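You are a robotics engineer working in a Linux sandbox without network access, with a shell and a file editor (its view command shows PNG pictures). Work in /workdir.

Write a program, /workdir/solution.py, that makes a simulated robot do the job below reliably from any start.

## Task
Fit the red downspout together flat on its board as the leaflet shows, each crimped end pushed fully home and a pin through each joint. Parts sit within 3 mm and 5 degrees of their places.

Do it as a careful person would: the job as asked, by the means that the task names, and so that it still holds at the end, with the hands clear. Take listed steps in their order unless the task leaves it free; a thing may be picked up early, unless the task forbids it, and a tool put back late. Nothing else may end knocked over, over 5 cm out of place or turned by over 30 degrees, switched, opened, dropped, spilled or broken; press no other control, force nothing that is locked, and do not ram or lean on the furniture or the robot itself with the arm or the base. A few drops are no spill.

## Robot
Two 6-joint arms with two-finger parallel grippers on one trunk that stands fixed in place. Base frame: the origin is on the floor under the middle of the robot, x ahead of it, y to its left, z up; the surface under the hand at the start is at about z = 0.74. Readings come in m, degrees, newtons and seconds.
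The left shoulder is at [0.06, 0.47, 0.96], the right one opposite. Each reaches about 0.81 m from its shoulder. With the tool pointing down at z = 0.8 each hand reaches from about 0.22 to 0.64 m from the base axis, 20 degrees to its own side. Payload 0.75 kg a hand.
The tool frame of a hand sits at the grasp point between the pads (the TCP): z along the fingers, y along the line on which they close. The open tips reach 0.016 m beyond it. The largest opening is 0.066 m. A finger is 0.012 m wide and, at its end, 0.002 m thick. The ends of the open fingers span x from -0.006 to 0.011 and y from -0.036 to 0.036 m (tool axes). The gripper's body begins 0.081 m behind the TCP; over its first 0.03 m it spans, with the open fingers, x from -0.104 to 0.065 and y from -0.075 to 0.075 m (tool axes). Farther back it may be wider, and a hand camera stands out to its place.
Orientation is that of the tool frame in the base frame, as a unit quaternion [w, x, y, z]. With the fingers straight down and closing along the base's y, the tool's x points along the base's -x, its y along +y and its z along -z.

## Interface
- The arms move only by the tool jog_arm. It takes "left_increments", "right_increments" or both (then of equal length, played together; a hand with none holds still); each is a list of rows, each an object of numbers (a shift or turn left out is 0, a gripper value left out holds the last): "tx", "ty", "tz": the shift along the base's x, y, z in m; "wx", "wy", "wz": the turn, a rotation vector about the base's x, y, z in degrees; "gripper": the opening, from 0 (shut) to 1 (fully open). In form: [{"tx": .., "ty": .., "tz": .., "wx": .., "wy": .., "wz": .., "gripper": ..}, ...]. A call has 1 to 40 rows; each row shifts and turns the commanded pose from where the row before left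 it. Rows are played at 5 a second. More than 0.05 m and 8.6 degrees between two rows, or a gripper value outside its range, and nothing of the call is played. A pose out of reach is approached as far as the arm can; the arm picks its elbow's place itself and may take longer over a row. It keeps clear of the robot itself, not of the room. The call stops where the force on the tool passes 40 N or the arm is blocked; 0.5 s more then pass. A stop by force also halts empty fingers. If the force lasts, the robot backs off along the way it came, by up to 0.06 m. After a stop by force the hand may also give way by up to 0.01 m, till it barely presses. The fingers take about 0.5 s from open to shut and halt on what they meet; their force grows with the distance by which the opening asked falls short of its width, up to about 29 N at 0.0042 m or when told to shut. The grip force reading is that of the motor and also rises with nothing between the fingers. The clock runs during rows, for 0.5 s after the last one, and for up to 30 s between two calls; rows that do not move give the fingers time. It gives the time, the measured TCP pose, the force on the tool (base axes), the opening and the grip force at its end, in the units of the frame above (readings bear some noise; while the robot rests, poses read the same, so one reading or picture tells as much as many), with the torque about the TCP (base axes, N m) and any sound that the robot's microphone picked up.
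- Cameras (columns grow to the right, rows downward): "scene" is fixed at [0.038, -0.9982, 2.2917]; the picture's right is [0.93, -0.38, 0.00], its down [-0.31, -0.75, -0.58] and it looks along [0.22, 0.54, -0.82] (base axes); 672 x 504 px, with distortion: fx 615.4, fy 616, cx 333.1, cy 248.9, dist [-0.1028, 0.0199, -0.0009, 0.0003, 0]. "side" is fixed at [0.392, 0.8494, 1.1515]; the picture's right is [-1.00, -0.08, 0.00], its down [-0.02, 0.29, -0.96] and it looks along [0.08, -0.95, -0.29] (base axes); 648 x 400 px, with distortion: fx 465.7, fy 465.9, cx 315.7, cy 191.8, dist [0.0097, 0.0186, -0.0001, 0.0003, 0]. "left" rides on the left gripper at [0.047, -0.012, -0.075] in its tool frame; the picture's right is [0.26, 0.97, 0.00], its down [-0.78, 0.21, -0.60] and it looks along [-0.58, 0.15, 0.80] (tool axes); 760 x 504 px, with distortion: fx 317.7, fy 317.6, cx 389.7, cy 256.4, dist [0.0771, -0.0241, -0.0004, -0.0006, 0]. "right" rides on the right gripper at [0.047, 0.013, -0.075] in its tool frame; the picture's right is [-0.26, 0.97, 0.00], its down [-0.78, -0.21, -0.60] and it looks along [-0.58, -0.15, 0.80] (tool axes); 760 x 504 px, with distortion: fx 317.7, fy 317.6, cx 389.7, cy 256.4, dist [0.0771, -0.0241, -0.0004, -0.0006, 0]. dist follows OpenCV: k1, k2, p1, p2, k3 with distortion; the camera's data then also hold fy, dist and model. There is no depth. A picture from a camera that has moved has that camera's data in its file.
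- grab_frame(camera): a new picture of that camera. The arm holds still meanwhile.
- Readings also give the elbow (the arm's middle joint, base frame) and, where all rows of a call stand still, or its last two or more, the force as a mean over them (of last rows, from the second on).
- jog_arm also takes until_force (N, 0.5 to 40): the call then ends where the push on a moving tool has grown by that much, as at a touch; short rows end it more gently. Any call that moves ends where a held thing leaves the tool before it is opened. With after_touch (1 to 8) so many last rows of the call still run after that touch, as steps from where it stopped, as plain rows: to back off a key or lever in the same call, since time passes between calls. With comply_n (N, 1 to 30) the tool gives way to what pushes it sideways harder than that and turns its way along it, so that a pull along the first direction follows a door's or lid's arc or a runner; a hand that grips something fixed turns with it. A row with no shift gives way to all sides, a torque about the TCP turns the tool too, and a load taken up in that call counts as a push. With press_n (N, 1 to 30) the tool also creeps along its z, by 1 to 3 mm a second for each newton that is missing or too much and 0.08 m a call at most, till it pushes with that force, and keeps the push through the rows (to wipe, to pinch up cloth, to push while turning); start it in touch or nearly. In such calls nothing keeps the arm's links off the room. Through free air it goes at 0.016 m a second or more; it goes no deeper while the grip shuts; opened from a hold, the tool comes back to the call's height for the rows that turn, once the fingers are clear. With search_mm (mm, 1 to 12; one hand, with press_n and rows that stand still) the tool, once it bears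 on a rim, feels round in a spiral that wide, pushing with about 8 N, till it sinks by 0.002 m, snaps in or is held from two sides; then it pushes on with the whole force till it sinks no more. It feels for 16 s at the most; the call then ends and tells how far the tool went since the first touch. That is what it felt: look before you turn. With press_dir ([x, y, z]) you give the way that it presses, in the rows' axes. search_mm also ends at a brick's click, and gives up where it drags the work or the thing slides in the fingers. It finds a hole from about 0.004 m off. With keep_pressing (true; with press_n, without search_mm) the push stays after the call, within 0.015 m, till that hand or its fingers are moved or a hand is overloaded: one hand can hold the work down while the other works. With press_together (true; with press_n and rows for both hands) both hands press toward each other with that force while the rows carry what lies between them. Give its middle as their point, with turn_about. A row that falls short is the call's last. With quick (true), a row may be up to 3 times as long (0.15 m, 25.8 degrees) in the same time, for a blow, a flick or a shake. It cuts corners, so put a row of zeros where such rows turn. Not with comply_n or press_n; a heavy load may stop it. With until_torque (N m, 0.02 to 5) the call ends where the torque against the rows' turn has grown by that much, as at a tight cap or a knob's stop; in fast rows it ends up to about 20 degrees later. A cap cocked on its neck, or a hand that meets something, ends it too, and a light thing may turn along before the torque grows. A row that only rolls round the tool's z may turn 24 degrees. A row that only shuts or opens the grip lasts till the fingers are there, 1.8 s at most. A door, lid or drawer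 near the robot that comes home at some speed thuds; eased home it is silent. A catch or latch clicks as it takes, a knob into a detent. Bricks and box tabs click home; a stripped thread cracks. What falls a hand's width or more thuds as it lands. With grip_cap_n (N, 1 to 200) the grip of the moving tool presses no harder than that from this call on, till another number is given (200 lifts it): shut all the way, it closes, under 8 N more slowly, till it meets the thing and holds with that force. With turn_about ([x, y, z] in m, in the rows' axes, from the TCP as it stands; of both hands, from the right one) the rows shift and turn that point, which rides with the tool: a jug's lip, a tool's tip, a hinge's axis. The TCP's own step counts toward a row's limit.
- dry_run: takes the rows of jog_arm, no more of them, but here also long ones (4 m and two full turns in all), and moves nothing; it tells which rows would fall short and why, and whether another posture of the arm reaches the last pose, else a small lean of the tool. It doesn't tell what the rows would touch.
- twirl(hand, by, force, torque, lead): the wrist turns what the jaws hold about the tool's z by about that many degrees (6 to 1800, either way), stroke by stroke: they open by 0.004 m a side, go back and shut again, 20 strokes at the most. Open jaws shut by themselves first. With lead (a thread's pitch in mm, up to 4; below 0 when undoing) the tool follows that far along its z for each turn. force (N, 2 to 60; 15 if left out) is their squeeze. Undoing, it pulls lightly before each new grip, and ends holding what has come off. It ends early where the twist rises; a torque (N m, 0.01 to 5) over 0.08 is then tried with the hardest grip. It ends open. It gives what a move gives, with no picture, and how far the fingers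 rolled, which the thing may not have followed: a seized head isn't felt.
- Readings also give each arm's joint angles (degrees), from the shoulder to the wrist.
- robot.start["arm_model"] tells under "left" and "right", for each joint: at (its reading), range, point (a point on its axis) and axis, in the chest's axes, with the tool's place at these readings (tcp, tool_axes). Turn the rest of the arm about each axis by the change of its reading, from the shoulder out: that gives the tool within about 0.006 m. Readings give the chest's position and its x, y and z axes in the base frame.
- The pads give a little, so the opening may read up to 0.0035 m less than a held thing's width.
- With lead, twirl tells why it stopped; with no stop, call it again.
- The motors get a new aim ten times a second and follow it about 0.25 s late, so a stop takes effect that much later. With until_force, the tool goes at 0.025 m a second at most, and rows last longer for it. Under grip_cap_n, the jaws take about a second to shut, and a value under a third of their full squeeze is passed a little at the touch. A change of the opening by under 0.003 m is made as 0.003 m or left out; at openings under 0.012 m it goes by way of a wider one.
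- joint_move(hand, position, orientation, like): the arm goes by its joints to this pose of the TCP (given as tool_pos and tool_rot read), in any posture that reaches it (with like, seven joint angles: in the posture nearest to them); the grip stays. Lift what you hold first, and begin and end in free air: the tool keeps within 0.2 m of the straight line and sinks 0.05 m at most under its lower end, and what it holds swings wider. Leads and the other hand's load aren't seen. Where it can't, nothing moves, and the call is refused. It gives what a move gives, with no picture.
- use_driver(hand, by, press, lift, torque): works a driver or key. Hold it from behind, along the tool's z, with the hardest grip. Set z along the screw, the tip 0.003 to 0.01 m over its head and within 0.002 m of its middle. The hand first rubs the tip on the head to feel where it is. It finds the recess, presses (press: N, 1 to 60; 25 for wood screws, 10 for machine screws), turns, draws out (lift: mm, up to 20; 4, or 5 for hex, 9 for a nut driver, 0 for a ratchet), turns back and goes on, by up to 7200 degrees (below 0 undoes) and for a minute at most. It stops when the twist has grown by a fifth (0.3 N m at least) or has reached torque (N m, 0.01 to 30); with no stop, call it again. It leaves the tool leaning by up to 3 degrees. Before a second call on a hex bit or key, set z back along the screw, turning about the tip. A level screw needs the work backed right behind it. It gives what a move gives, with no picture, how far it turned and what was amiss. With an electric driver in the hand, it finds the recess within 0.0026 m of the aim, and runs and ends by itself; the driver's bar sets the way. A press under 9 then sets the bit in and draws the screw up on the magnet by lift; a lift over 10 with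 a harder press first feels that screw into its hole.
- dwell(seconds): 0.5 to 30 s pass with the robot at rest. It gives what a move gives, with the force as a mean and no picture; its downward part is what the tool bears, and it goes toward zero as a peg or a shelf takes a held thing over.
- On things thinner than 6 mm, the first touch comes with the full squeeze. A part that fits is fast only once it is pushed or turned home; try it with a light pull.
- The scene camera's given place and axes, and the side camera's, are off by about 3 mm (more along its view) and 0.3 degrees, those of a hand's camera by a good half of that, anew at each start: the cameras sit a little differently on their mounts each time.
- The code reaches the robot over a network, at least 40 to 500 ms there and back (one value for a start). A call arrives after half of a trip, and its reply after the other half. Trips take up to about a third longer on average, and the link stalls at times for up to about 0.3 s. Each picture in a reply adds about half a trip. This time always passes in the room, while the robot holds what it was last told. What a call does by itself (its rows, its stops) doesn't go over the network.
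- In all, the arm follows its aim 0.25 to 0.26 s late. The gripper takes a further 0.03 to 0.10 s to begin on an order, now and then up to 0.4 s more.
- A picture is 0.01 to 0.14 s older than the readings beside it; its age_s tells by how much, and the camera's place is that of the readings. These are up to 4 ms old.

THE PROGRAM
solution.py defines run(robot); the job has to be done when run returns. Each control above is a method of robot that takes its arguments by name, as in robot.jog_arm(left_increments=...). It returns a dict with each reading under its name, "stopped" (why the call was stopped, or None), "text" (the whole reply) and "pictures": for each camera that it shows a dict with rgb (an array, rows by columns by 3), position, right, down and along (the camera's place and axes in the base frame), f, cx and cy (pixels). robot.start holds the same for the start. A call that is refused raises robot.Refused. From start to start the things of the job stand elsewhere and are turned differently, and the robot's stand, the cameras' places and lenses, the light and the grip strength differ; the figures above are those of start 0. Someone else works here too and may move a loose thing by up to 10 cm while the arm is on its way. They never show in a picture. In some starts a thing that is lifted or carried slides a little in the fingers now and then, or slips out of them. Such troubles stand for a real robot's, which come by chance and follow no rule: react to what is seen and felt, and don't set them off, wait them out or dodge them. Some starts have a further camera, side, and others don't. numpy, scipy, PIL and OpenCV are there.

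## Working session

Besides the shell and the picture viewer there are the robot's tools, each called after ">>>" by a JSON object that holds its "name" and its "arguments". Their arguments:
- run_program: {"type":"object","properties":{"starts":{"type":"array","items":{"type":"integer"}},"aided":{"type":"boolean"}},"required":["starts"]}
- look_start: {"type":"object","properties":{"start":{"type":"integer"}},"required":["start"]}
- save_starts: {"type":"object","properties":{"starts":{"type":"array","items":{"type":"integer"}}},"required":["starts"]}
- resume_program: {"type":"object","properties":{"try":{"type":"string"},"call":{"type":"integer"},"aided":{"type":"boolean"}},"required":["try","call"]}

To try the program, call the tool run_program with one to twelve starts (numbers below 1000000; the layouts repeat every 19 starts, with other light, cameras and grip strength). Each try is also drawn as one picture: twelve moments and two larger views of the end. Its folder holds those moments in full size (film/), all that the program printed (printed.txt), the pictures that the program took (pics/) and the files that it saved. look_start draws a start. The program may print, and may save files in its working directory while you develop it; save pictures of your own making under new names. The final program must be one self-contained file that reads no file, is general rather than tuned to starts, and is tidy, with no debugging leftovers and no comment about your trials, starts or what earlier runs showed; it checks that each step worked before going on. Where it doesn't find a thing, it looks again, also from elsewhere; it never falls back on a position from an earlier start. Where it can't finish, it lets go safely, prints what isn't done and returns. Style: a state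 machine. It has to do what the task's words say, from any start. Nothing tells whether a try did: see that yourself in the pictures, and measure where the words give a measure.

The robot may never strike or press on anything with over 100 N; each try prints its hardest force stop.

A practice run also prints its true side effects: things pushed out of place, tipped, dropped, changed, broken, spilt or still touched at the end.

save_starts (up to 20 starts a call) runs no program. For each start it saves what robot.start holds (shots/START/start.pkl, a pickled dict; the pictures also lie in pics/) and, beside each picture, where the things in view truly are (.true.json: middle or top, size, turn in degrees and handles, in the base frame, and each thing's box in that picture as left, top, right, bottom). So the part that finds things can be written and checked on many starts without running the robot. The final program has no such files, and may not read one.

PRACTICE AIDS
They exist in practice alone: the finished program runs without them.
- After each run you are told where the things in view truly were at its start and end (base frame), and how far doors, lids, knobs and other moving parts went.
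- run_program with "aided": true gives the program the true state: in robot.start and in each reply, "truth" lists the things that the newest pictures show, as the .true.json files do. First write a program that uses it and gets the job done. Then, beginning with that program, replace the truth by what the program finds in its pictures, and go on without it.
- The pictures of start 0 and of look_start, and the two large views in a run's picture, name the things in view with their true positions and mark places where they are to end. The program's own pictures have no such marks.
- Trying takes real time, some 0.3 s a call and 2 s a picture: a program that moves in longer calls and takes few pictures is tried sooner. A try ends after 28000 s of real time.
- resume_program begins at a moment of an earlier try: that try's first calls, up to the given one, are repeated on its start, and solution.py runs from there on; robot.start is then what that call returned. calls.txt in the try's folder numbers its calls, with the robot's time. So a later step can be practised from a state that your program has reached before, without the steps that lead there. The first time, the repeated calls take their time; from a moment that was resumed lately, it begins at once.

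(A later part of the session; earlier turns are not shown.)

```bash
cd /workdir; cat src/h_moves.py src/i_route.py
```

```text
# ---------------------------------------------------------------- planning

class Carry:
    """A hand takes a thing and brings it through some places, at a lift."""

    def __init__(self, hand, thing, grasp, places, lift, cost):
        self.hand, self.thing, self.grasp, self.places, self.lift, self.cost = hand, thing, grasp, places, lift, cost

    def passes(self, world):
        """Whether the move is clear of the things of a world."""
        ends = [reach_cost(self.hand, self.thing, self.places[0], self.grasp, world, False),
                reach_cost(self.hand, self.thing, self.places[-1], self.grasp, world, False),
                pose_cost(self.hand, tool_poses(self.grasp.pose, self.places, self.lift), self.grasp.width, world)]
        return np.isfinite(ends).all() and world.room(self.thing, self.places, self.lift).min() > 0.008


def track(thing, stops):
    """Places a few centimetres or degrees apart, on which a thing's middle goes straight from stop to stop."""
    middles = [compose(stop, thing.middle) for stop in stops]
    places = [stops[0]]
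    for a, b in zip(middles, middles[1:]):
        count = 1 + int(max(norm(b[:2] - a[:2]) / 0.015, abs(b[2] - a[2]) / 8))
        places += [compose(a + (b - a) * (k + 1) / count, -thing.middle) for k in range(count)]
    return np.array(places)


def tracks(thing, start, goal, world):
    """Ways for a thing between two places that are clear of all others, with their lifts and costs, the low ones first."""
    turn = wrap(goal[2] - start[2])
    ends = [np.r_[goal[:2], start[2] + t] for t in (turn, turn - 360 * np.sign(turn)) if abs(t) < 250]
    margin = min(0.012, world.room(thing, [start, goal], CARRY_LIFTS[0]).min() - 0.001)
    a, b = to_world(start, thing.middle), to_world(goal, thing.middle)
    detours = sorted(itertools.product([0.5, 0.15, 0.85], [0, -0.04, 0.04, -0.08, 0.08, -0.13, 0.13], [0, -0.06, 0.06], [0.5, 0, 1]),
                     key=lambda d: np.hypot(d[1], d[2]))
    for lift, extra, ways in ((CARRY_LIFTS[0], 0, detours), (CARRY_LIFTS[1], 3, detours[:1])):
        for end in ends:
            found = 0
            for share, dx, dy, turned in ways:
                via = compose(a + (b - a) * share + [dx, dy, start[2] + (end[2] - start[2]) * turned], -thing.middle)
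                places = track(thing, [start, via, end])
                if world.room(thing, places, lift).min() > margin and min(
                        on_board(world.board, compose(p, thing.middle)) for p in places) > 0.02:
                    yield places, lift, extra + 5 * np.hypot(dx, dy)
                    found += 1
                    if found == 4:
                        break


def plan_carry(hands, thing, goal, world, taking=None):
    """The best way to bring a thing to a goal in one grasp, or None. taking keeps each hand's costs at the start."""
    world, taking, best = world.without(thing), {} if taking is None else taking, None
    usable = []
    for hand in hands if world.room(thing, thing.place) > -0.004 else ():       # not while it sticks in another part
        if hand not in taking:
            grasps = grasps_of(hand, thing)
            cost = grasps.cost + reach_cost(hand, thing, thing.place, grasps, world)
            taking[hand] = grasps[np.isfinite(cost)], cost[np.isfinite(cost)]
        grasps, cost = taking[hand]
        cost = cost + reach_cost(hand, thing, goal, grasps, world, False)
        order = np.argsort(cost)[:min(12, np.isfinite(cost).sum())]
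        if len(order):
            usable.append((hand, grasps[order], cost[order]))
    for places, lift, extra in tracks(thing, thing.place, goal, world) if usable else ():
        if best and best.cost < extra + 1 + min(cost[0] for _, _, cost in usable):
            break
        for hand, grasps, cost in usable:
            total = extra + cost + 0.5 * pose_cost(hand, tool_poses(grasps.pose, places, lift), grasps.width, world)
            k = total.argmin()
            if total[k] < (best.cost if best else np.inf):
                best = Carry(hand, thing, grasps[[k]], places, lift, total[k])
    return best


def plan_push(hands, part, start, goal, world, crimp_first, riders=()):
    """The best way to slide a part into a joint, or None. The fingers guide it best on the stretch that goes first.
    Riders are the parts that hang on it and go along."""
    world, best = world.without(part), None
    leading = along(part.station(part.length * crimp_first)[2])
    for hand in hands:
        grasps = part_grasps(hand, part)
        cost = grasps.cost + 4 * np.abs(grasps.pose[1][..., 1] @ leading)
        cost += reach_cost(hand, part, start, grasps, world) + reach_cost(hand, part, goal, grasps, world.without(*riders))
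        if cost.min() < (best.cost if best else np.inf):
            best = Carry(hand, part, grasps[[cost.argmin()]], np.array([start, goal]), 0.0, cost.min())
    return best


def free_places(thing, world, reserved, yaw):
    """Places where a thing can be put aside, clear of the reserved things too; those near it and near the yaw first."""
    x, y, turn = combinations(np.arange(-0.14, 0.13, 0.025), np.arange(-0.4, 0.41, 0.025), np.arange(0, 360, 20))
    middles = to_world(world.board, np.c_[x, y, turn])
    places = middles - np.c_[apply(rot_z(turn), thing.middle)[:, :2], 0 * turn]
    far = norm(middles[:, :2] - to_world(thing.place, thing.middle)[:2])
    places = places[np.argsort(far + np.abs(wrap(turn - yaw)) * 0.0005)]
    world = world.without(thing).plus(*reserved)
    tight = []
    for some in np.array_split(places, 40):
        room = world.room(thing, some)
        tight += [place for place in some[(room > 0.014) & (room <= 0.028)]]
        yield from (place for place in some[room > 0.028] if world.holds(thing, place) > 0.015)
    yield from (place for place in tight if world.holds(thing, place) > 0.005)


def plan_aside(hands, thing, world, reserved, suits, yaw=None, tries=250):
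    """A move of a thing to a free place that suits, or None."""
    taking, best, left = {}, None, tries
    for place in free_places(thing, world, reserved, thing.place[2] if yaw is None else yaw):
        if len(taking) == len(hands) and not any(len(cost) for _, cost in taking.values()) or left <= 0:
            break
        left -= 0.1
        worth = suits(place)
        if np.isfinite(worth):
            move = plan_carry(hands, thing, place, world, taking)
            left -= 1
            if move and (best is None or move.cost + worth < best[0]):
                best, left = (move.cost + worth, move), min(left, 8)


def plan_fetch(hands, thing, goal, world):
    """A move that brings a thing to a goal, or to a place from which a second move does. None if there is none."""
    move = plan_carry(hands, thing, goal, world)
    rest = world.without(thing)
    giving = [(hand, grasps_of(hand, thing)) for hand in hands]
    giving = [(hand, grasps[np.isfinite(reach_cost(hand, thing, goal, grasps, rest, False))]) for hand, grasps in giving]
    if move and move.lift == CARRY_LIFTS[0] or not any(len(grasps.cost) for _, grasps in giving):
        return move

    def suits(place):
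        if not any(np.isfinite(reach_cost(hand, thing, place, grasps, rest)).any() for hand, grasps in giving):
            return np.inf
        onward = plan_carry(hands, thing.at(place), goal, rest)
        return onward.cost if onward else np.inf

    return move or plan_aside(hands, thing, world, [], suits, goal[2])


def pin_poses(grasp, hole, yaws, depths):
    """The tool's poses with a pin in this grasp upright over a hole, for each yaw (rows) and depth of its tip (columns)."""
    upright = rot_z(np.asarray(yaws, float))[:, None] @ rot_y(90) @ rot(0, 180)
    tip = hole - UP * np.reshape(depths, (-1, 1))
    return tip + upright @ (grasp[0] - [PIN_BODY / 2 + PIN_SHANK, 0, PIN_Z]), upright @ grasp[1] + np.zeros((len(tip), 1, 1))


def plan_drive(hand, part, grasp, world):
    """The cost and yaw of the best way to push a pin in this grasp into a part's hole."""
    yaws = np.arange(0, 360, 6)
    poses = pin_poses(grasp, part.hole(), yaws, [PIN_SHANK - 0.003, 0, -0.035])
    cost = pose_cost(hand, poses, PIN_OPENING, world) + np.nan_to_num(hand.joints(poses)[:, 1, 4]) / 25
    return cost.min(), yaws[cost.argmin()]


def drive_costs(hand, part, world):
    """What pinning a part's hole costs in each of the driving grasps."""
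    costs = {lean: plan_drive(hand, part, (p, r), world)[0] for lean, p, r in zip(DRIVING_GRASPS.lean, *DRIVING_GRASPS.pose)}
    return DRIVING_GRASPS.cost + [costs[lean] for lean in DRIVING_GRASPS.lean]


class Planner:
    """Decides on the next move from where the things are."""

    def __init__(self, hands, board, parts, pins):
        self.hands, self.parts, self.pins = hands, parts, pins
        self.world = World(board, parts + pins)

    def joined(self, moving, fixed):
        """Whether the crimp is in its mouth, or the two are lined up for it."""
        gap, offset, kink = seam(self.parts, moving, fixed)
        play = np.clip(gap, 0, CRIMP) / CRIMP
        return -0.006 < gap < LINE_UP + 0.02 and abs(offset) < 0.005 + 0.004 * play and abs(kink) < 7 + 10 * play

    def fitted(self, moving, fixed):
        return self.parts[max(moving, fixed)].pinned or self.joined(moving, fixed) and seam(self.parts, moving, fixed)[0] < ENTERED

    def built(self):
        """The steps that are done as far as a crimp in its mouth."""
        return list(itertools.takewhile(lambda step: self.fitted(*step), STEPS))

    def loose(self):
        fast = [ANCHOR] + [moving for moving, _ in self.built()]
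        return [part for i, part in enumerate(self.parts) if i not in fast] + self.pins

    def workable(self, anchor):
        """Whether the downspout fits on the board round the long pipe at this place, with its joints and holes in reach."""
        final, lined_up = assembly(self.parts, anchor)
        bare = World(self.world.board, [])
        if any(bare.holds(p, p.place) < 0.002 or bare.room(p, p.place) < 0.003 for p in final + lined_up):
            return False
        pushes = (plan_push(self.hands, p, p.place, final[i].place, bare, i < ANCHOR) for p, (i, _) in zip(lined_up, STEPS))
        holes = (min(drive_costs(hand, final[i], bare).min() for hand in self.hands) for i in PIN_ORDER)
        return all(pushes) and all(np.isfinite(cost) for cost in holes)

    def site(self, thing):
        """The parts, lined up and fitted, that go in before a thing is needed."""
        final, lined_up = assembly(self.parts, self.parts[ANCHOR].place)
        order = [moving for moving, _ in STEPS]
        count = next((k for k, i in enumerate(order) if self.parts[i] is thing), len(order))
        return [final[i] for i in [ANCHOR] + order[:count]] + lined_up[len(self.built()):count]

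    def making_way(self, plan, thing, depth=2):
        """The first move of a plan (a function of the world), or else a move of something that is in its way."""
        moves = plan(self.world)
        if moves or not depth:
            return moves and moves[0]
        loose = [t for t in self.loose() if t is not thing]
        moves = plan(self.world.without(*loose))
        for other in loose if moves else ():
            if any(not m.passes(World(self.world.board, [other])) for m in moves):
                move = self.put_aside(other, moves, depth - 1)
                if move:
                    return move
        return None

    def put_aside(self, thing, moves=(), depth=1, hands=None, dearest=np.inf):
        """A move that takes a thing off the site and out of the way of some moves; a pin is laid ready for use."""
        reserved = self.site(thing) + [m.thing.at(m.places[-1]) for m in moves]
        later = self.world.without(thing, *self.parts).plus(*reserved)

        def suits(place):
            if not all(m.passes(World(self.world.board, [thing.at(place)])) for m in moves):
                return np.inf
            if isinstance(thing, Part):
                return min(reach_cost(h, thing, place, part_grasps(h, thing), later).min() for h in self.hands)
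            costs = np.array([reach_cost(h, thing, place, DRIVING_GRASPS[[0]], later).min() for h in hands or self.hands])
            return costs.min() + 0.7 * np.isinf(costs).sum() if costs.min() < 1.5 else np.inf

        def plan(world):
            move = plan_aside(self.hands, thing, world, reserved, suits)
            return [move] if move and move.cost < dearest else None

        return self.making_way(plan, thing, depth)

    def lay_anchor(self):
        """A move of the long pipe towards a place where the downspout can be built."""
        pipe = self.parts[ANCHOR]
        x, y = combinations(np.arange(0.135, 0.07, -0.01), np.arange(-0.02, 0.12, 0.02))
        places = [compose(self.world.board, [a, b, -90]) for a, b in zip(x, y)]
        bare = World(self.world.board, [pipe])
        for goal in sorted(places, key=lambda p: norm(p[:2] - pipe.place[:2])):
            if plan_push(self.hands, pipe, goal, goal, bare, True) and self.workable(goal):
                def plan(world):
                    move = plan_fetch(self.hands, pipe, goal, world) if world.without(pipe).room(pipe, goal) > 0.008 else None
                    return move and [move]

                move = self.making_way(plan, pipe)
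                if move:
                    return move
        return None

    def clear_pin(self):
        """A move for a pin that lies where the downspout is built, or that would be harder to take once it is."""
        final, lined_up = assembly(self.parts, self.parts[ANCHOR].place)
        coming = [final[moving] for moving, _ in STEPS[len(self.built()):]] + lined_up[len(self.built()):]
        done = World(self.world.board, final)
        for pin in self.pins:
            later = min((PIN_GRASPS.cost + reach_cost(hand, pin, pin.place, PIN_GRASPS, done)).min() for hand in self.hands)
            if min(part.distance(to_world(pin.place, pin.hull)).min() for part in coming) < 0.008:
                later = np.inf
            for depth in (0, 1) if later > 3 else (0,) if later > 1.2 else ():
                move = self.put_aside(pin, depth=depth, dearest=later - 0.5)
                if move:
                    return move
        return None

    def fit(self, moving, fixed):
        """The next move towards fitting a part: a Carry without lift pushes it home."""
        part, goal = self.parts[moving], home(self.parts, moving, fixed)
        start = part.place if self.joined(moving, fixed) else home(self.parts, moving, fixed, LINE_UP)
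        swept = np.concatenate([to_world(place, part.hull) for place in track(part, [start, np.r_[goal[:2], start[2]]])])
        swept = swept[self.parts[fixed].distance(swept) > 0.004]
        riders = [p for i, p in enumerate(self.parts) if (i - moving) * (moving - fixed) > 0 and p not in self.loose()]

        def plan(world):
            others = World(world.board, [t for t in self.loose() if t in world.things and t is not part])
            push = plan_push(self.hands, part, start, goal, world, moving < fixed, riders)
            if not push or others.clearance(swept).min() < 0.006:
                return None
            if start is part.place:
                return [push]
            fetch = plan_fetch(self.hands, part, start, world)
            return fetch and [fetch, push]

        return self.making_way(plan, part)

    def pin(self, index):
        """For a part's hole: a hand, a pin and a grasp to drive it with, or else a move that lays a pin ready."""
        part, best = self.parts[index], (np.inf, None)
        drives = {hand: drive_costs(hand, part, self.world) for hand in self.hands}
        for (hand, drive), pin in itertools.product(drives.items(), self.pins):
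            cost = drive + reach_cost(hand, pin, pin.place, DRIVING_GRASPS, self.world.without(pin))
            if cost.min() < best[0]:
                best = cost.min(), (hand, pin, DRIVING_GRASPS[[cost.argmin()]])
        able = sorted((hand for hand in self.hands if np.isfinite(drives[hand].min())), key=lambda h: drives[h].min())
        if not able or best[0] < drives[able[0]].min() + 2.5:
            return best[1]
        pins = sorted(self.pins, key=lambda pin: norm(pin.place[:2] - able[0].shoulder[:2]))
        move = next(filter(None, (self.put_aside(pin, hands=able[:1]) for pin in pins)), best[1])
        return move or next(filter(None, (self.put_aside(pin) for pin in pins)), None)


# ---------------------------------------------------------------- routes and viewpoints

CEILING = TOP_Z + 0.04                  # over it nothing stands on the board


def headroom(hand, pose, opening):
    points, radii, _ = hand_shape(hand, pose, opening)
    return (points[..., 2] - radii).min(-1) - CEILING


def exits(hand, q, world):
    """Joint angles over the ceiling between which and q the hand can move directly, with what each costs."""
    p, r = hand.true_pose(q)
    rise = max(0.0, -headroom(hand, (p, r), hand.opening))
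    ways = np.array([UP, -r[:, 2] / max(-r[2, 2], 0.3), UP + 0.5 * np.r_[-r[:2, 2], 0], UP + 0.3 * r[:, 1], UP - 0.3 * r[:, 1]])
    shifts = np.concatenate([ways * (rise + more) for more in (0.012, 0.05)])
    lifted = [q - np.array([0, a, 0, 0, -a * keep, 0]) for a in (0, 5, 10, 16, 24) for keep in (0, 1)]
    ends = np.r_[hand.joints((p + shifts, r + np.zeros((len(shifts), 1, 1)))), lifted]
    ends = ends[hand.leeway(ends) > min(0, hand.leeway(q)) - 0.5]
    ends = ends[headroom(hand, hand.true_pose(ends), hand.opening) > 0]
    room = hand_room(hand, hand.true_pose(between(q, ends, 10)), hand.opening, world)
    wanted = np.minimum(0.02, np.minimum(room[:, :1], 0.02) + np.linspace(0, 0.02, 10))
    return ends, 0.005 * np.abs(ends - q).max(1) + 100 * np.maximum(0, wanted - room).max(1)


def route(hand, goal, world):
    """Joint angles by which the hand swings to goal: out from among the things, over them, and in again."""
    (outs, out_cost), (ins, in_cost) = exits(hand, hand.goal, world), exits(hand, goal, world)
    for pair in np.argsort((out_cost[:, None] + in_cost).ravel()):
        a, b = outs[pair // len(ins)], ins[pair % len(ins)]
        poses = hand.true_pose(between(a, b, 16))
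        if headroom(hand, poses, hand.opening).min() > -0.002 and hand_room(hand, poses, hand.opening, world).min() > 0.008:
            stops = [hand.goal, a, b, goal]
            return [q for last, q in zip(stops, stops[1:]) if np.abs(q - last).max() > 0.01] or [goal]
    raise Trouble(f'the {hand.side} hand has no free way')


def in_sight(hand, poses, spots):
    """How well the hand's camera shows each of some spots past the open fingers, in each of some poses."""
    sights = spots - (poses[0] + apply(poses[1], hand.mount[0]))[:, None]
    c = sights @ poses[1] @ hand.mount[1]
    x, y = np.abs(c[..., 0]) / np.maximum(c[..., 2], 1e-3), c[..., 1] / np.maximum(c[..., 2], 1e-3)
    free = (y > -0.7) & ((y < -0.35) & (x < 0.9) | (y < -0.02) & (x < 0.25))
    far = norm(sights)
    return free * np.minimum(1, 0.19 / far)**2 * (sights[..., 2] / far)**2


def viewpoints(hand, spots, weights, world, count):
    """Joint angles for up to count pictures, from different sides, that together show some spots best."""
    middle = weights @ spots / weights.sum()
    aims = [middle] + [(middle + spots[k]) / 2 for k in ((spots - middle)[:, :2] @ along(np.arange(0, 360, 90))[:, :2].T).argmax(0)]
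    yaw, lean, roll, far, aim = combinations(heading(middle - hand.shoulder) + np.array([-35, 0, 35]), [-18, 0, 18, 35, 50],
                                             range(-150, 180, 30), [0.17, 0.22, 0.28], range(len(aims)))
    r = attitude(yaw, lean, roll)
    sight = r @ hand.mount[1] @ [0, -0.43, 0.9]
    p = np.array(aims)[aim.astype(int)] - sight * far[:, None] - r @ hand.mount[0]
    q = hand.joints((p, r))
    good = np.flatnonzero(hand.leeway(q) > 3)
    good = good[headroom(hand, (p[good], r[good]), FULL_OPENING) > 0.003]
    good = good[hand_room(hand, (p[good], r[good]), FULL_OPENING, world) > 0.03]
    q, sight, shown = q[good], sight[good], in_sight(hand, (p[good], r[good]), spots)
    chosen, seen, fresh, last = [], 0.0, np.ones(len(q), bool), hand.goal
    while len(chosen) < count and fresh.any():
        score = np.sqrt(seen + shown) @ weights / weights.sum() - 0.0006 * np.abs(q - last).max(1)
        k = np.where(fresh, score, -np.inf).argmax()
        chosen.append(q[k])
        seen, last = seen + shown[k], q[k]
        fresh &= sight @ sight[k] < np.cos(np.radians(14))
    return chosen
```

```bash
cd /workdir; cat src/j_job.py
```

```text
# ---------------------------------------------------------------- the job

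# Poses for a look round, given for the left hand: x, y, z, yaw, lean, roll.
PARK = (0.28, 0.52, 1.05, 0, 0, 0)
SURVEY = [(0.34, 0.42, 1.06, 0, 0, 0), (0.50, 0.44, 1.04, 0, 0, 0), (0.55, 0.28, 0.95, -60, 22, 35),
          (0.48, 0.16, 1.04, -20, 5, 20), (0.34, 0.14, 1.06, -20, 0, 20), (0.32, 0.16, 0.93, -45, 35, 0),
          (0.44, 0.04, 0.94, -48, 12, -70), (0.46, 0.10, 0.93, 10, 18, 100), (0.50, 0.22, 0.94, -30, -18, 0),
          (0.27, 0.20, 1.05, -30, -8, 30), (0.27, 0.42, 1.05, 0, -8, 0)]
PIN_COUNT = len(STEPS)
SEAT = PIN_SHANK - (TOP_Z - HOLE_Z)         # how far below the hole the tip of a seated pin is
# Where a pin is tried in its first, second and third go at a hole: how far beyond it and beside it.
FEELS = [[(0, 0), (0, 0), (-0.003, 0)], [(0, 0), (0.003, 0), (-0.005, 0)], [(0, 0), (0, 0.0025), (0, -0.0025)]]
SIDESTEPS = [0, 0, 0.0015, -0.0015]          # how far to the side a crimp is aimed in its first, second, ... go at a mouth
GLIDE = 0.0008                              # how far over the board a part is pushed along
MOST_TROUBLES, MOST_MOVES, MOST_PUSHES = 12, 110, 6


class State(enum.Enum):
    SURVEY = 'look round and find everything'
    DECIDE = 'choose the next step'
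    CARRY = 'bring a part or a pin to another place'
    PUSH = 'push a crimp home'
    MEASURE = 'look closely at a joint'
    PIN = 'put a pin through a joint'
    INSPECT = 'look over the finished work'
    RECOVER = 'let go after a step that failed'
    LEAVE = 'take the hands away and report'
    END = 'nothing more'


def pose_at(grasp, place, lift=0.0):
    """The tool's pose in one grasp of a thing at a place."""
    p, r = tool_poses(grasp, place, lift)
    return p[0, 0], r[0, 0]


class Job:
    """The state machine: each state is a method that does its step, checks it and returns the next state."""

    def __init__(self, robot):
        self.robot = robot
        self.hands = [Hand(side, robot) for side in SIDES]
        self.out = list(self.hands)             # hands that are not parked
        self.board, self.parts, self.pins = None, make_kit(), []
        self.move = self.step = self.hold = None
        self.built = []                         # the joints that have been made
        self.gaps = {}                          # those measured since a part was last touched
        self.entries, self.pushes, self.stalled = (collections.Counter() for _ in range(3))
        self.driven, self.troubles, self.moves = [], [], 0
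        self.inspected = self.recovering = False

    def run(self):
        state = State.SURVEY
        while state is not State.END:
            try:
                state = getattr(self, state.name.lower())()
            except (Trouble, self.robot.Refused) as trouble:
                self.troubles.append(str(trouble))
                state = State.RECOVER if state is not State.LEAVE else State.END

    @property
    def world(self):
        return World(self.board, [part for part in self.parts if part.place is not None] + self.pins)

    @property
    def planner(self):
        return Planner(self.hands, self.board, self.parts, self.pins)

    # -------- going about

    def park(self, hand):
        goal = hand.joints(hand.own_pose(*PARK))
        hand.swing([goal] if self.board is None else route(hand, goal, self.world))
        self.out.remove(hand)

    def bring_out(self, hand):
        """Only one hand is over the board at a time."""
        for other in [h for h in self.out if h is not hand]:
            self.park(other)
        self.out = [hand]

    def travel(self, hand, goal, opening, world=None):
        world = world or self.world
        if hand.leeway(goal) < -2:
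            raise Trouble(f'the {hand.side} hand does not reach there')
        self.bring_out(hand)
        if opening != hand.opening:
            ends, cost = exits(hand, hand.goal, world)
            if len(ends) and headroom(hand, hand.pose, hand.opening) < 0:
                hand.swing([ends[cost.argmin()]])
            hand.grip(opening)
        hand.swing(route(hand, goal, world))

    def look_at(self, hand, spots, weights, count):
        views = []
        for q in viewpoints(hand, spots, weights, self.world, count):
            self.travel(hand, q, FULL_OPENING)
            views.append(hand.look())
        return views

    def nearest_hand(self, spot):
        return min(self.hands, key=lambda hand: norm(hand.shoulder - spot) - 0.03 * (hand in self.out))

    # -------- keeping track of things

    def refit(self, part, views, reach):
        """Brings a part's place up to date if the views show enough of it. Returns whether its hole or pin bears that out."""
        others = [p for p in self.parts if p is not part and p.place is not None]
        place, merit, holes = fit_part(part, part.place, views, others, reach)
        if merit + 40 * holes < -20:
            raise Trouble(f'the {part.name} is not where it was')
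        if merit + 40 * holes > 30:
            part.place = place
        return holes > 0 or part.pinned

    def refind(self, pin, views):
        for reach in (0.005, 0.018):
            found = fit_pin(views, pin.place, reach, self.parts, 0.04)
            if found and norm(found[1][:2] - pin.place[:2]) < reach - 0.001 and all(
                    norm(found[1][:2] - other.place[:2]) > 0.01 for other in self.pins if other is not pin):
                pin.place = found[1]
                return
        raise Trouble('a pin is not where it was')

    def observe(self, views, things, reach=0.006):
        """Brings the places of some things up to date, and makes sure that nothing else in sight has moved."""
        for part in [t for t in things if isinstance(t, Part)]:
            self.refit(part, views, reach)
        if any(at_odds(view, self.board, self.parts) for view in views):
            raise Trouble('a part is not where it was')
        for pin in self.pins:
            if pin in things or any(astray(view, pin, self.parts) for view in views):
                self.refind(pin, views)

    def study(self, hand, parts):
        """Looks closely at some parts, most of all at their holes."""
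        spots = [to_world(p.place, p.points([-0.036, 0.036], TOP_Z - 0.01, 0.025)) for p in parts]
        weights = [np.full(len(s), 1 / len(s)) for s in spots] + [np.full(len(parts), 0.7)]
        views = self.look_at(hand, np.concatenate(spots + [[p.hole() for p in parts]]), np.concatenate(weights), 1 + len(parts))
        for part in parts:
            if not views or not self.refit(part, views, 0.012):
                views += self.look_at(self.nearest_hand(part.hole()), part.hole()[None], np.ones(1), 2)
                if not views or not self.refit(part, views, 0.012):
                    raise Trouble(f'the hole in the {part.name} is not where it should be')
        self.observe(views, parts, 0.004)
        return views

    def note_standing_pins(self, views, parts):
        for part in parts:
            votes = [vote for vote in (pin_stands(view, part) for view in views) if vote is not None]
            if votes:
                part.pinned = bool(np.mean(votes) > 0.4)

    def trace_chain(self, views):
        """Follows the joined parts from the long pipe on; a push may have shoved them. Returns those found."""
        pipe = self.parts[ANCHOR]
        for shifts in (np.outer(np.arange(-4, 5), [0, 0.025, 0]), np.outer(np.arange(-6, 7), [0.016, 0, 0])):
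            pipe.place, there = best_fit(pipe, [compose(pipe.place, shift) for shift in shifts], views, [])
        known = [pipe] * bool(there)
        for moving, fixed in [step for step in STEPS if self.pushes[step]]:
            part, gaps = self.parts[moving], (0,) if self.parts[max(moving, fixed)].pinned else (0, 0.014, 0.028, 0.042)
            if self.parts[fixed] in known:
                guesses = [home(self.parts, moving, fixed, gap) for gap in gaps] + [part.place] * (part.place is not None)
                part.place, there = best_fit(part, guesses, views, known)
                known += [part] * bool(there)
        return known

    def locate(self, views):
        """Finds the parts and pins in some views. Returns whether all of them are there."""
        known = self.trace_chain(views) if self.pushes[STEPS[0]] and self.parts[ANCHOR].place is not None else []
        missing = [part for part in self.parts if part not in known]
        for part in missing:
            part.place = None
        search_parts(missing, views, self.board, known)
        if any(part.place is None for part in self.parts):
            return False
        final = assembly(self.parts, self.parts[ANCHOR].place)[0]
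        (a, a_home), (b, b_home) = [(self.parts[i], final[i].place) for i in (2, 4)]
        if norm((a.place - a_home)[:2]) + norm((b.place - b_home)[:2]) > norm((b.place - a_home)[:2]) + norm((a.place - b_home)[:2]):
            a.place, b.place = b.place, a.place
        self.note_standing_pins(views, self.driven)
        lying = PIN_COUNT - sum(part.pinned for part in self.parts)
        self.pins = [Pin(place) for place in find_pins(views, self.board, self.parts)[:lying]]
        return len(self.pins) == lying

    # -------- taking and letting go

    def take(self, hand, thing, grasp):
        """Looks at a thing, comes down round it and shuts the fingers.

        Returns the grasp as it came about, or None if the thing lies otherwise than was planned for."""
        planned, taking, is_pin = compose(thing.place, thing.middle), grasp.taking(), isinstance(thing, Pin)
        self.travel(hand, hand.joints(pose_at(taking, thing.place, thing.hover)), grasp.opening[0])
        self.observe([hand.look()], [thing])
        off = relative(planned, compose(thing.place, thing.middle))
        if norm(off[:2]) > 0.003 or abs(off[2]) > 5:
            return None
        self.hold = hand, thing, grasp, None
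        over, close, down = (pose_at(taking, thing.place, lift) for lift in (thing.hover, thing.skim, -0.003 * is_pin))
        hand.run_up(over, close, down, 0.0015)
        hand.learn(0.6)
        hand.line([down], 0.04, steady=True)
        if hand.miss()[2] < -0.009:
            raise Trouble(f'the fingers met something on their way round the {thing.name}')
        hand.grip(0)
        self.check_grip()
        p, r = hand.pose
        across = np.r_[r[:2, 1], 0] / norm(r[:2, 1])
        slide = p - pose_at(taking, thing.place)[0]
        slide -= across * (slide @ across)
        if is_pin:
            slide[2] = (FINGERTIP @ grasp.pose[1][0].T)[:, 2].min() - (FINGERTIP @ r.T)[:, 2].min()
        back = rot_z(heading(grasp.pose[1][0][:, 1]) - heading(across))
        held = grasp.pose[0] + back @ slide, (back @ r)[None]
        self.hold = hand, thing, grasp, held
        return held

    def check_grip(self):
        hand, thing, grasp, _ = self.hold
        if not -0.0045 < hand.width - grasp.width[0] < 0.003:
            raise Trouble(f'the {thing.name} is not properly between the fingers')

    def held_place(self):
        """Where the hand has what it holds."""
        (p, r), held = self.hold[0].pose, self.hold[3]
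        yaw = heading(r[:, 1]) - heading(held[1][0, :, 1])
        return np.r_[(p - rot_z(yaw) @ held[0][0])[:2], yaw]

    def release(self):
        hand, thing, grasp, _ = self.hold
        hand.relax()
        hand.grip(grasp.opening[0])
        self.hold, hand.load = None, np.zeros((0, 4))
        hand.shift(UP * thing.hover, 0.05)

    def set_down(self, place):
        hand, thing, _, held = self.hold
        over, close, down = (pose_at(held, place, lift) for lift in (0.02, 0.008, -0.001))
        hand.run_up(over, close, down, 0.002, 2)
        hand.learn(0.6)
        hand.line([down], 0.03, steady=True)
        thing.place = self.held_place()
        self.release()

    def put_back(self):
        """Lays a held pin down where it was taken."""
        hand, pin, _, held = self.hold
        self.travel(hand, hand.joints(pose_at(held, pin.place, pin.hover)), 0, self.world.without(pin))
        self.set_down(pin.place)

    # -------- joining

    def ajar(self, step, next_to_pin):
        """Whether a joint may stand too far open."""
        if step not in self.gaps:
            return next_to_pin or seam(self.parts, *step)[0] > 0.0055
        allowed = 0.0025 if not next_to_pin else 0.0005 if self.stalled[step] else 0.0012
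        return self.gaps[step] > allowed and self.pushes[step] < MOST_PUSHES

    def slide_home(self, moving, fixed, shut):
        """Lines the held part up and slides it in until its seam comes to shut, where the joint is closed. The crimp
        creeps over the rim; if it has caught on it before, it goes in only a little way, and a little to one side."""
        hand, part, _, held = self.hold
        part.place = self.held_place()
        gap, offset, _ = seam(self.parts, moving, fixed) - [shut, 0, 0]
        stop = -0.001

        def pose(back, lift=GLIDE):
            return pose_at(held, home(self.parts, moving, fixed, shut + back, offset), lift)

        if gap < ENTERED:
            hand.way = 0.7 * np.sign(hand.joints(pose(gap - 0.01)) - hand.joints(pose(gap)))
        else:
            start, gap, offset = max(gap, LINE_UP), CRIMP + 0.002, SIDESTEPS[self.entries[self.step] % len(SIDESTEPS)]
            stop = CRIMP - 0.01 if self.entries[self.step] else stop
            self.entries[self.step] += 1
            hand.run_up(pose(start, 0.004), pose(gap + 0.004, 0.004), pose(0, 0.004), 0.001, 1)
            for _ in range(3):
                hand.run_up(pose(start + 0.002), pose(gap + 0.004), pose(0), 0.0015, 2)
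                for back in (0.002, 0):
                    hand.line([pose(gap + back)], 0.01, steady=True)
                    off = norm(np.cross(hand.miss()[:3], pose(1)[0] - pose(0)[0]))
                    hand.learn(0.4)
                if off < 0.0012:
                    break
        unloaded = hand.bias.copy()
        for _ in range(10):
            gap = max(gap - (0.003 if gap > CRIMP - 0.003 else 0.008), stop)
            hand.line([pose(gap)], 0.012, steady=True)
            part.place = self.held_place()
            if seam(self.parts, moving, fixed)[0] < shut + stop + 0.0007:
                break
            hand.learn(0.5)
        hand.bias = unloaded

    # -------- pinning

    def aim_pin(self, part, body, tip, rotation, feel):
        """Looks at the held pin and at a hole, and brings the tip just over it. Returns the tip and the spot aimed at."""
        hand, hole = self.hold[0], part.hole()
        self.check_grip()
        view, axis = hand.look(), (tip - body) / norm(tip - body)
        slide = slide_in_hand(view, body, axis)
        if not abs(slide) < 0.006:
            raise Trouble('the pin has slid in the fingers')
        tip, hole = tip + slide * axis, (find_hole(view, part, part.place) or [hole])[0]
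        target = hole + rot_z(heading(rotation[:, 2])) @ [feel[0] - 0.0005, feel[1], 0] - 0.0006 * along(part.place[2])
        hand.run_up(*[(target + UP * lift - rotation @ tip, rotation) for lift in (0.019, 0.008, -SEAT)], 0.002)
        hand.trim(tip, target + UP * 0.0035, 0.0008)
        return tip, target

    def sink_pin(self, part, tip, target):
        """Lowers the held pin with a light push. If it stalls, its tip is steered to the side where the crimp's hole
        lies when a joint stands a little open. Returns whether the pin is seated."""
        hand, stalls = self.hold[0], 0
        for _ in range(12):
            now, goal = (p + r @ tip - target for p, r in (hand.pose, hand.true_pose(hand.goal)))
            blocked = now[2] - goal[2] > 0.003
            stalls += blocked
            if blocked and -now[2] > SEAT - 0.0035 or stalls > 3:
                break
            steer = (-0.001 * stalls * along(part.place[2]) - now) * blocked
            lowest = max(now[2] - 0.0075, -SEAT - 0.0045, goal[2] - (0.0025 if goal[2] > -0.001 else 0.0075))
            hand.shift(np.r_[steer[:2], lowest - goal[2]], 0.015)
        return -now[2] > SEAT - 0.0035

    # -------- the states

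    def survey(self):
        for hand in list(self.out):
            self.park(hand)
        views = []
        for turn in (0, 25, -25):
            for hand in self.hands:
                if hand.opening != FULL_OPENING:
                    hand.grip(FULL_OPENING)
                self.out = [hand]
                for x, y, z, yaw, lean, roll in SURVEY:
                    q = hand.joints(hand.own_pose(x - abs(turn) * 0.0008, y + turn * 0.0016, z, yaw, lean, roll + turn))
                    if hand.leeway(q) > 0:
                        hand.swing([q])
                        views.append(hand.look())
                hand.swing([hand.joints(hand.own_pose(*PARK))])
                self.out = []
            if self.board is None:
                agree = calibrate(self.hands, views) > 12
                tied = [sum(agree[i].any() for i, v in enumerate(views) if v.arm is hand) for hand in self.hands]
                self.board = find_board(views) if min(tied) >= 6 else None
            if self.board is not None and self.locate(views):
                break
        if self.board is None or any(part.place is None for part in self.parts):
            self.troubles.append('not all parts can be found')
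            return State.LEAVE
        self.gaps.clear()
        return State.DECIDE

    def decide(self):
        self.moves += 1
        if self.moves > MOST_MOVES or len(self.troubles) >= MOST_TROUBLES:
            return State.LEAVE
        planner = self.planner
        self.built = built = planner.built()
        bare = [step for index in PIN_ORDER for step in STEPS if max(step) == index and not self.parts[index].pinned]
        for self.step in built:
            if self.step in bare and self.ajar(self.step, built == STEPS and self.step == bare[0]):
                if self.step not in self.gaps:
                    return State.MEASURE
                self.move = planner.fit(*self.step) or planner.fit(*self.step[::-1])
                if self.move:
                    return State.CARRY if self.move.lift else State.PUSH
        if built != STEPS:
            self.step = STEPS[len(built)]
            if self.step not in self.gaps and (self.pushes[self.step] or planner.joined(*self.step)):
                return State.MEASURE
            if planner.joined(*self.step):
                self.move = None
            elif built or planner.workable(self.parts[ANCHOR].place):
                self.move = planner.clear_pin()
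            else:
                self.move = planner.lay_anchor()
            self.move = self.move or planner.fit(*self.step)
        elif bare and self.pins:
            self.step = bare[0]
            self.move = planner.pin(max(self.step))
            if isinstance(self.move, tuple):
                return State.PIN
        else:
            return State.INSPECT
        if not self.move:
            raise Trouble('no way was found to go on')
        return State.CARRY if self.move.lift else State.PUSH

    def carry(self):
        move = self.move
        hand, thing = move.hand, move.thing
        held = self.take(hand, thing, move.grasp)
        if held is None:
            return State.DECIDE
        hand.line([pose_at(held, place, move.lift) for place in move.places] + [pose_at(held, move.places[-1], CARRY_LIFTS[0])], 0.08)
        self.check_grip()
        hand.learn(0.7)
        self.set_down(move.places[-1])
        if isinstance(thing, Pin):
            self.observe([hand.look()], [thing])
            return State.DECIDE
        self.gaps.clear()
        if thing is self.parts[self.step[0]] and self.planner.joined(*self.step):
            return State.MEASURE
        self.study(hand, [thing])
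        return State.DECIDE

    def push(self):
        part, gap = self.move.thing, self.gaps[self.step]
        self.gaps.clear()
        if self.take(self.move.hand, part, self.move.grasp) is None:
            return State.DECIDE
        self.pushes[self.step] += 1
        moving, fixed = self.step if part is self.parts[self.step[0]] else self.step[::-1]
        self.slide_home(moving, fixed, seam(self.parts, moving, fixed)[0] - gap)
        self.check_grip()
        self.release()
        return State.MEASURE

    def measure(self):
        crimp, mouth = (self.parts[i] for i in sorted(self.step))
        views = self.study(self.nearest_hand(mouth.hole()), [crimp, mouth])
        gap = seam(self.parts, *self.step)[0]
        if gap < CRIMP / 2 and self.planner.joined(*self.step):
            place, _ = best_fit(mouth, [mouth.place, compose(mouth.place, [CRIMP, 0, 0])], views, [crimp])
            if norm(place[:2] - mouth.place[:2]) > CRIMP / 2:       # the hole in a bare crimp passed for the one in the mouth
                raise Trouble(f'the crimp has not gone into the {mouth.name}')
            lines = [line for line in (gap_in_view(view, mouth) for view in views) if line is not None]
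            if lines and gap < 0.007:       # the dark line tells narrow gaps best
                gap = np.median(lines) if np.median(lines) < 0.0026 else max(gap, np.median(lines))
        self.gaps[self.step] = gap
        return State.DECIDE

    def pin(self):
        (hand, pin, grasp), part = self.move, self.parts[max(self.step)]
        held = self.take(hand, pin, grasp)
        if held is None:
            return State.DECIDE
        held = held[0][0], held[1][0]
        body, tip = ((np.array([x, 0, PIN_Z]) - held[0]) @ held[1] for x in (0, PIN_BODY / 2 + PIN_SHANK))
        world = self.world.without(pin)
        cost, yaw = plan_drive(hand, part, held, world)
        if np.isinf(cost):
            raise Trouble(f'the hole in the {part.name} is out of reach')
        hand.load = np.array([[*body, 0.009], [*(body + tip) / 2, 0.005], [*tip, 0.004]])
        rotation = pin_poses(held, part.hole(), [yaw], 0)[1][0, 0]
        hand.shift(UP * pin.hover, 0.06)
        self.travel(hand, hand.joints((part.hole() + UP * 0.022 - rotation @ tip, rotation)), 0, world)
        self.gaps.clear()
        for feel in FEELS[self.stalled[self.step] % len(FEELS)]:
            point, target = self.aim_pin(part, body, tip, rotation, feel)
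            if self.sink_pin(part, point, target):
                break
            hand.relax()
            hand.shift(UP * (target[2] + 0.022 - (hand.pose[0] + rotation @ point)[2]), 0.04)
        else:
            self.stalled[self.step] += 1
            self.put_back()
            self.troubles.append(f'the pin does not go through the joint at the {part.name}')
            return State.DECIDE
        self.pins.remove(pin)
        self.driven.append(part)
        part.pinned = True
        self.release()
        self.note_standing_pins([hand.look()], [part])
        if not part.pinned:
            raise Trouble(f'the pin does not stand in the {part.name}')
        return State.DECIDE

    def inspect(self):
        standing = sum(part.pinned for part in self.parts)
        for hand in sorted(self.hands, key=lambda h: h not in self.out):
            parts = [self.parts[i] for i in PIN_ORDER if min(self.hands, key=lambda h: norm(h.shoulder - self.parts[i].hole())) is hand]
            holes = np.array([part.hole() for part in parts])
            views = self.look_at(hand, holes + UP * 0.012, np.ones(len(holes)), 2) if len(holes) else []
            self.observe(views, [])
            self.note_standing_pins(views, parts)
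        if sum(part.pinned for part in self.parts) < standing:
            raise Trouble('a pin has come out')
        self.inspected = True
        return State.LEAVE

    def recover(self):
        if self.hold:
            hand, thing, grasp, held = self.hold
            again, self.recovering = self.recovering, True      # a second trouble here leads straight to letting go
            if held is not None and hand.width > 0.005 and not again:
                if isinstance(thing, Pin):
                    self.put_back()
                else:
                    hand.shift(UP * (held[0][0, 2] - hand.pose[0][2]), 0.03)
            if self.hold:
                self.release()
        self.recovering = False
        return State.SURVEY if len(self.troubles) < MOST_TROUBLES else State.LEAVE

    def leave(self):
        pinned = [self.parts[max(step)].pinned for step in STEPS]
        for step, fast in zip(STEPS, pinned):
            names = ' and '.join('the ' + self.parts[i].name for i in step)
            if step not in self.built:
                print(f'Not done: {names} are not joined.')
            elif not fast:
                print(f'Not done: the joint of {names} has no pin.')
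        if all(pinned) and self.inspected:
            print('Done: all five joints are pushed home and pinned.')
        elif self.troubles:
            print('Last trouble:', self.troubles[-1])
        for hand in list(self.out):
            self.park(hand)
        return State.END


def run(robot):
    Job(robot).run()
```

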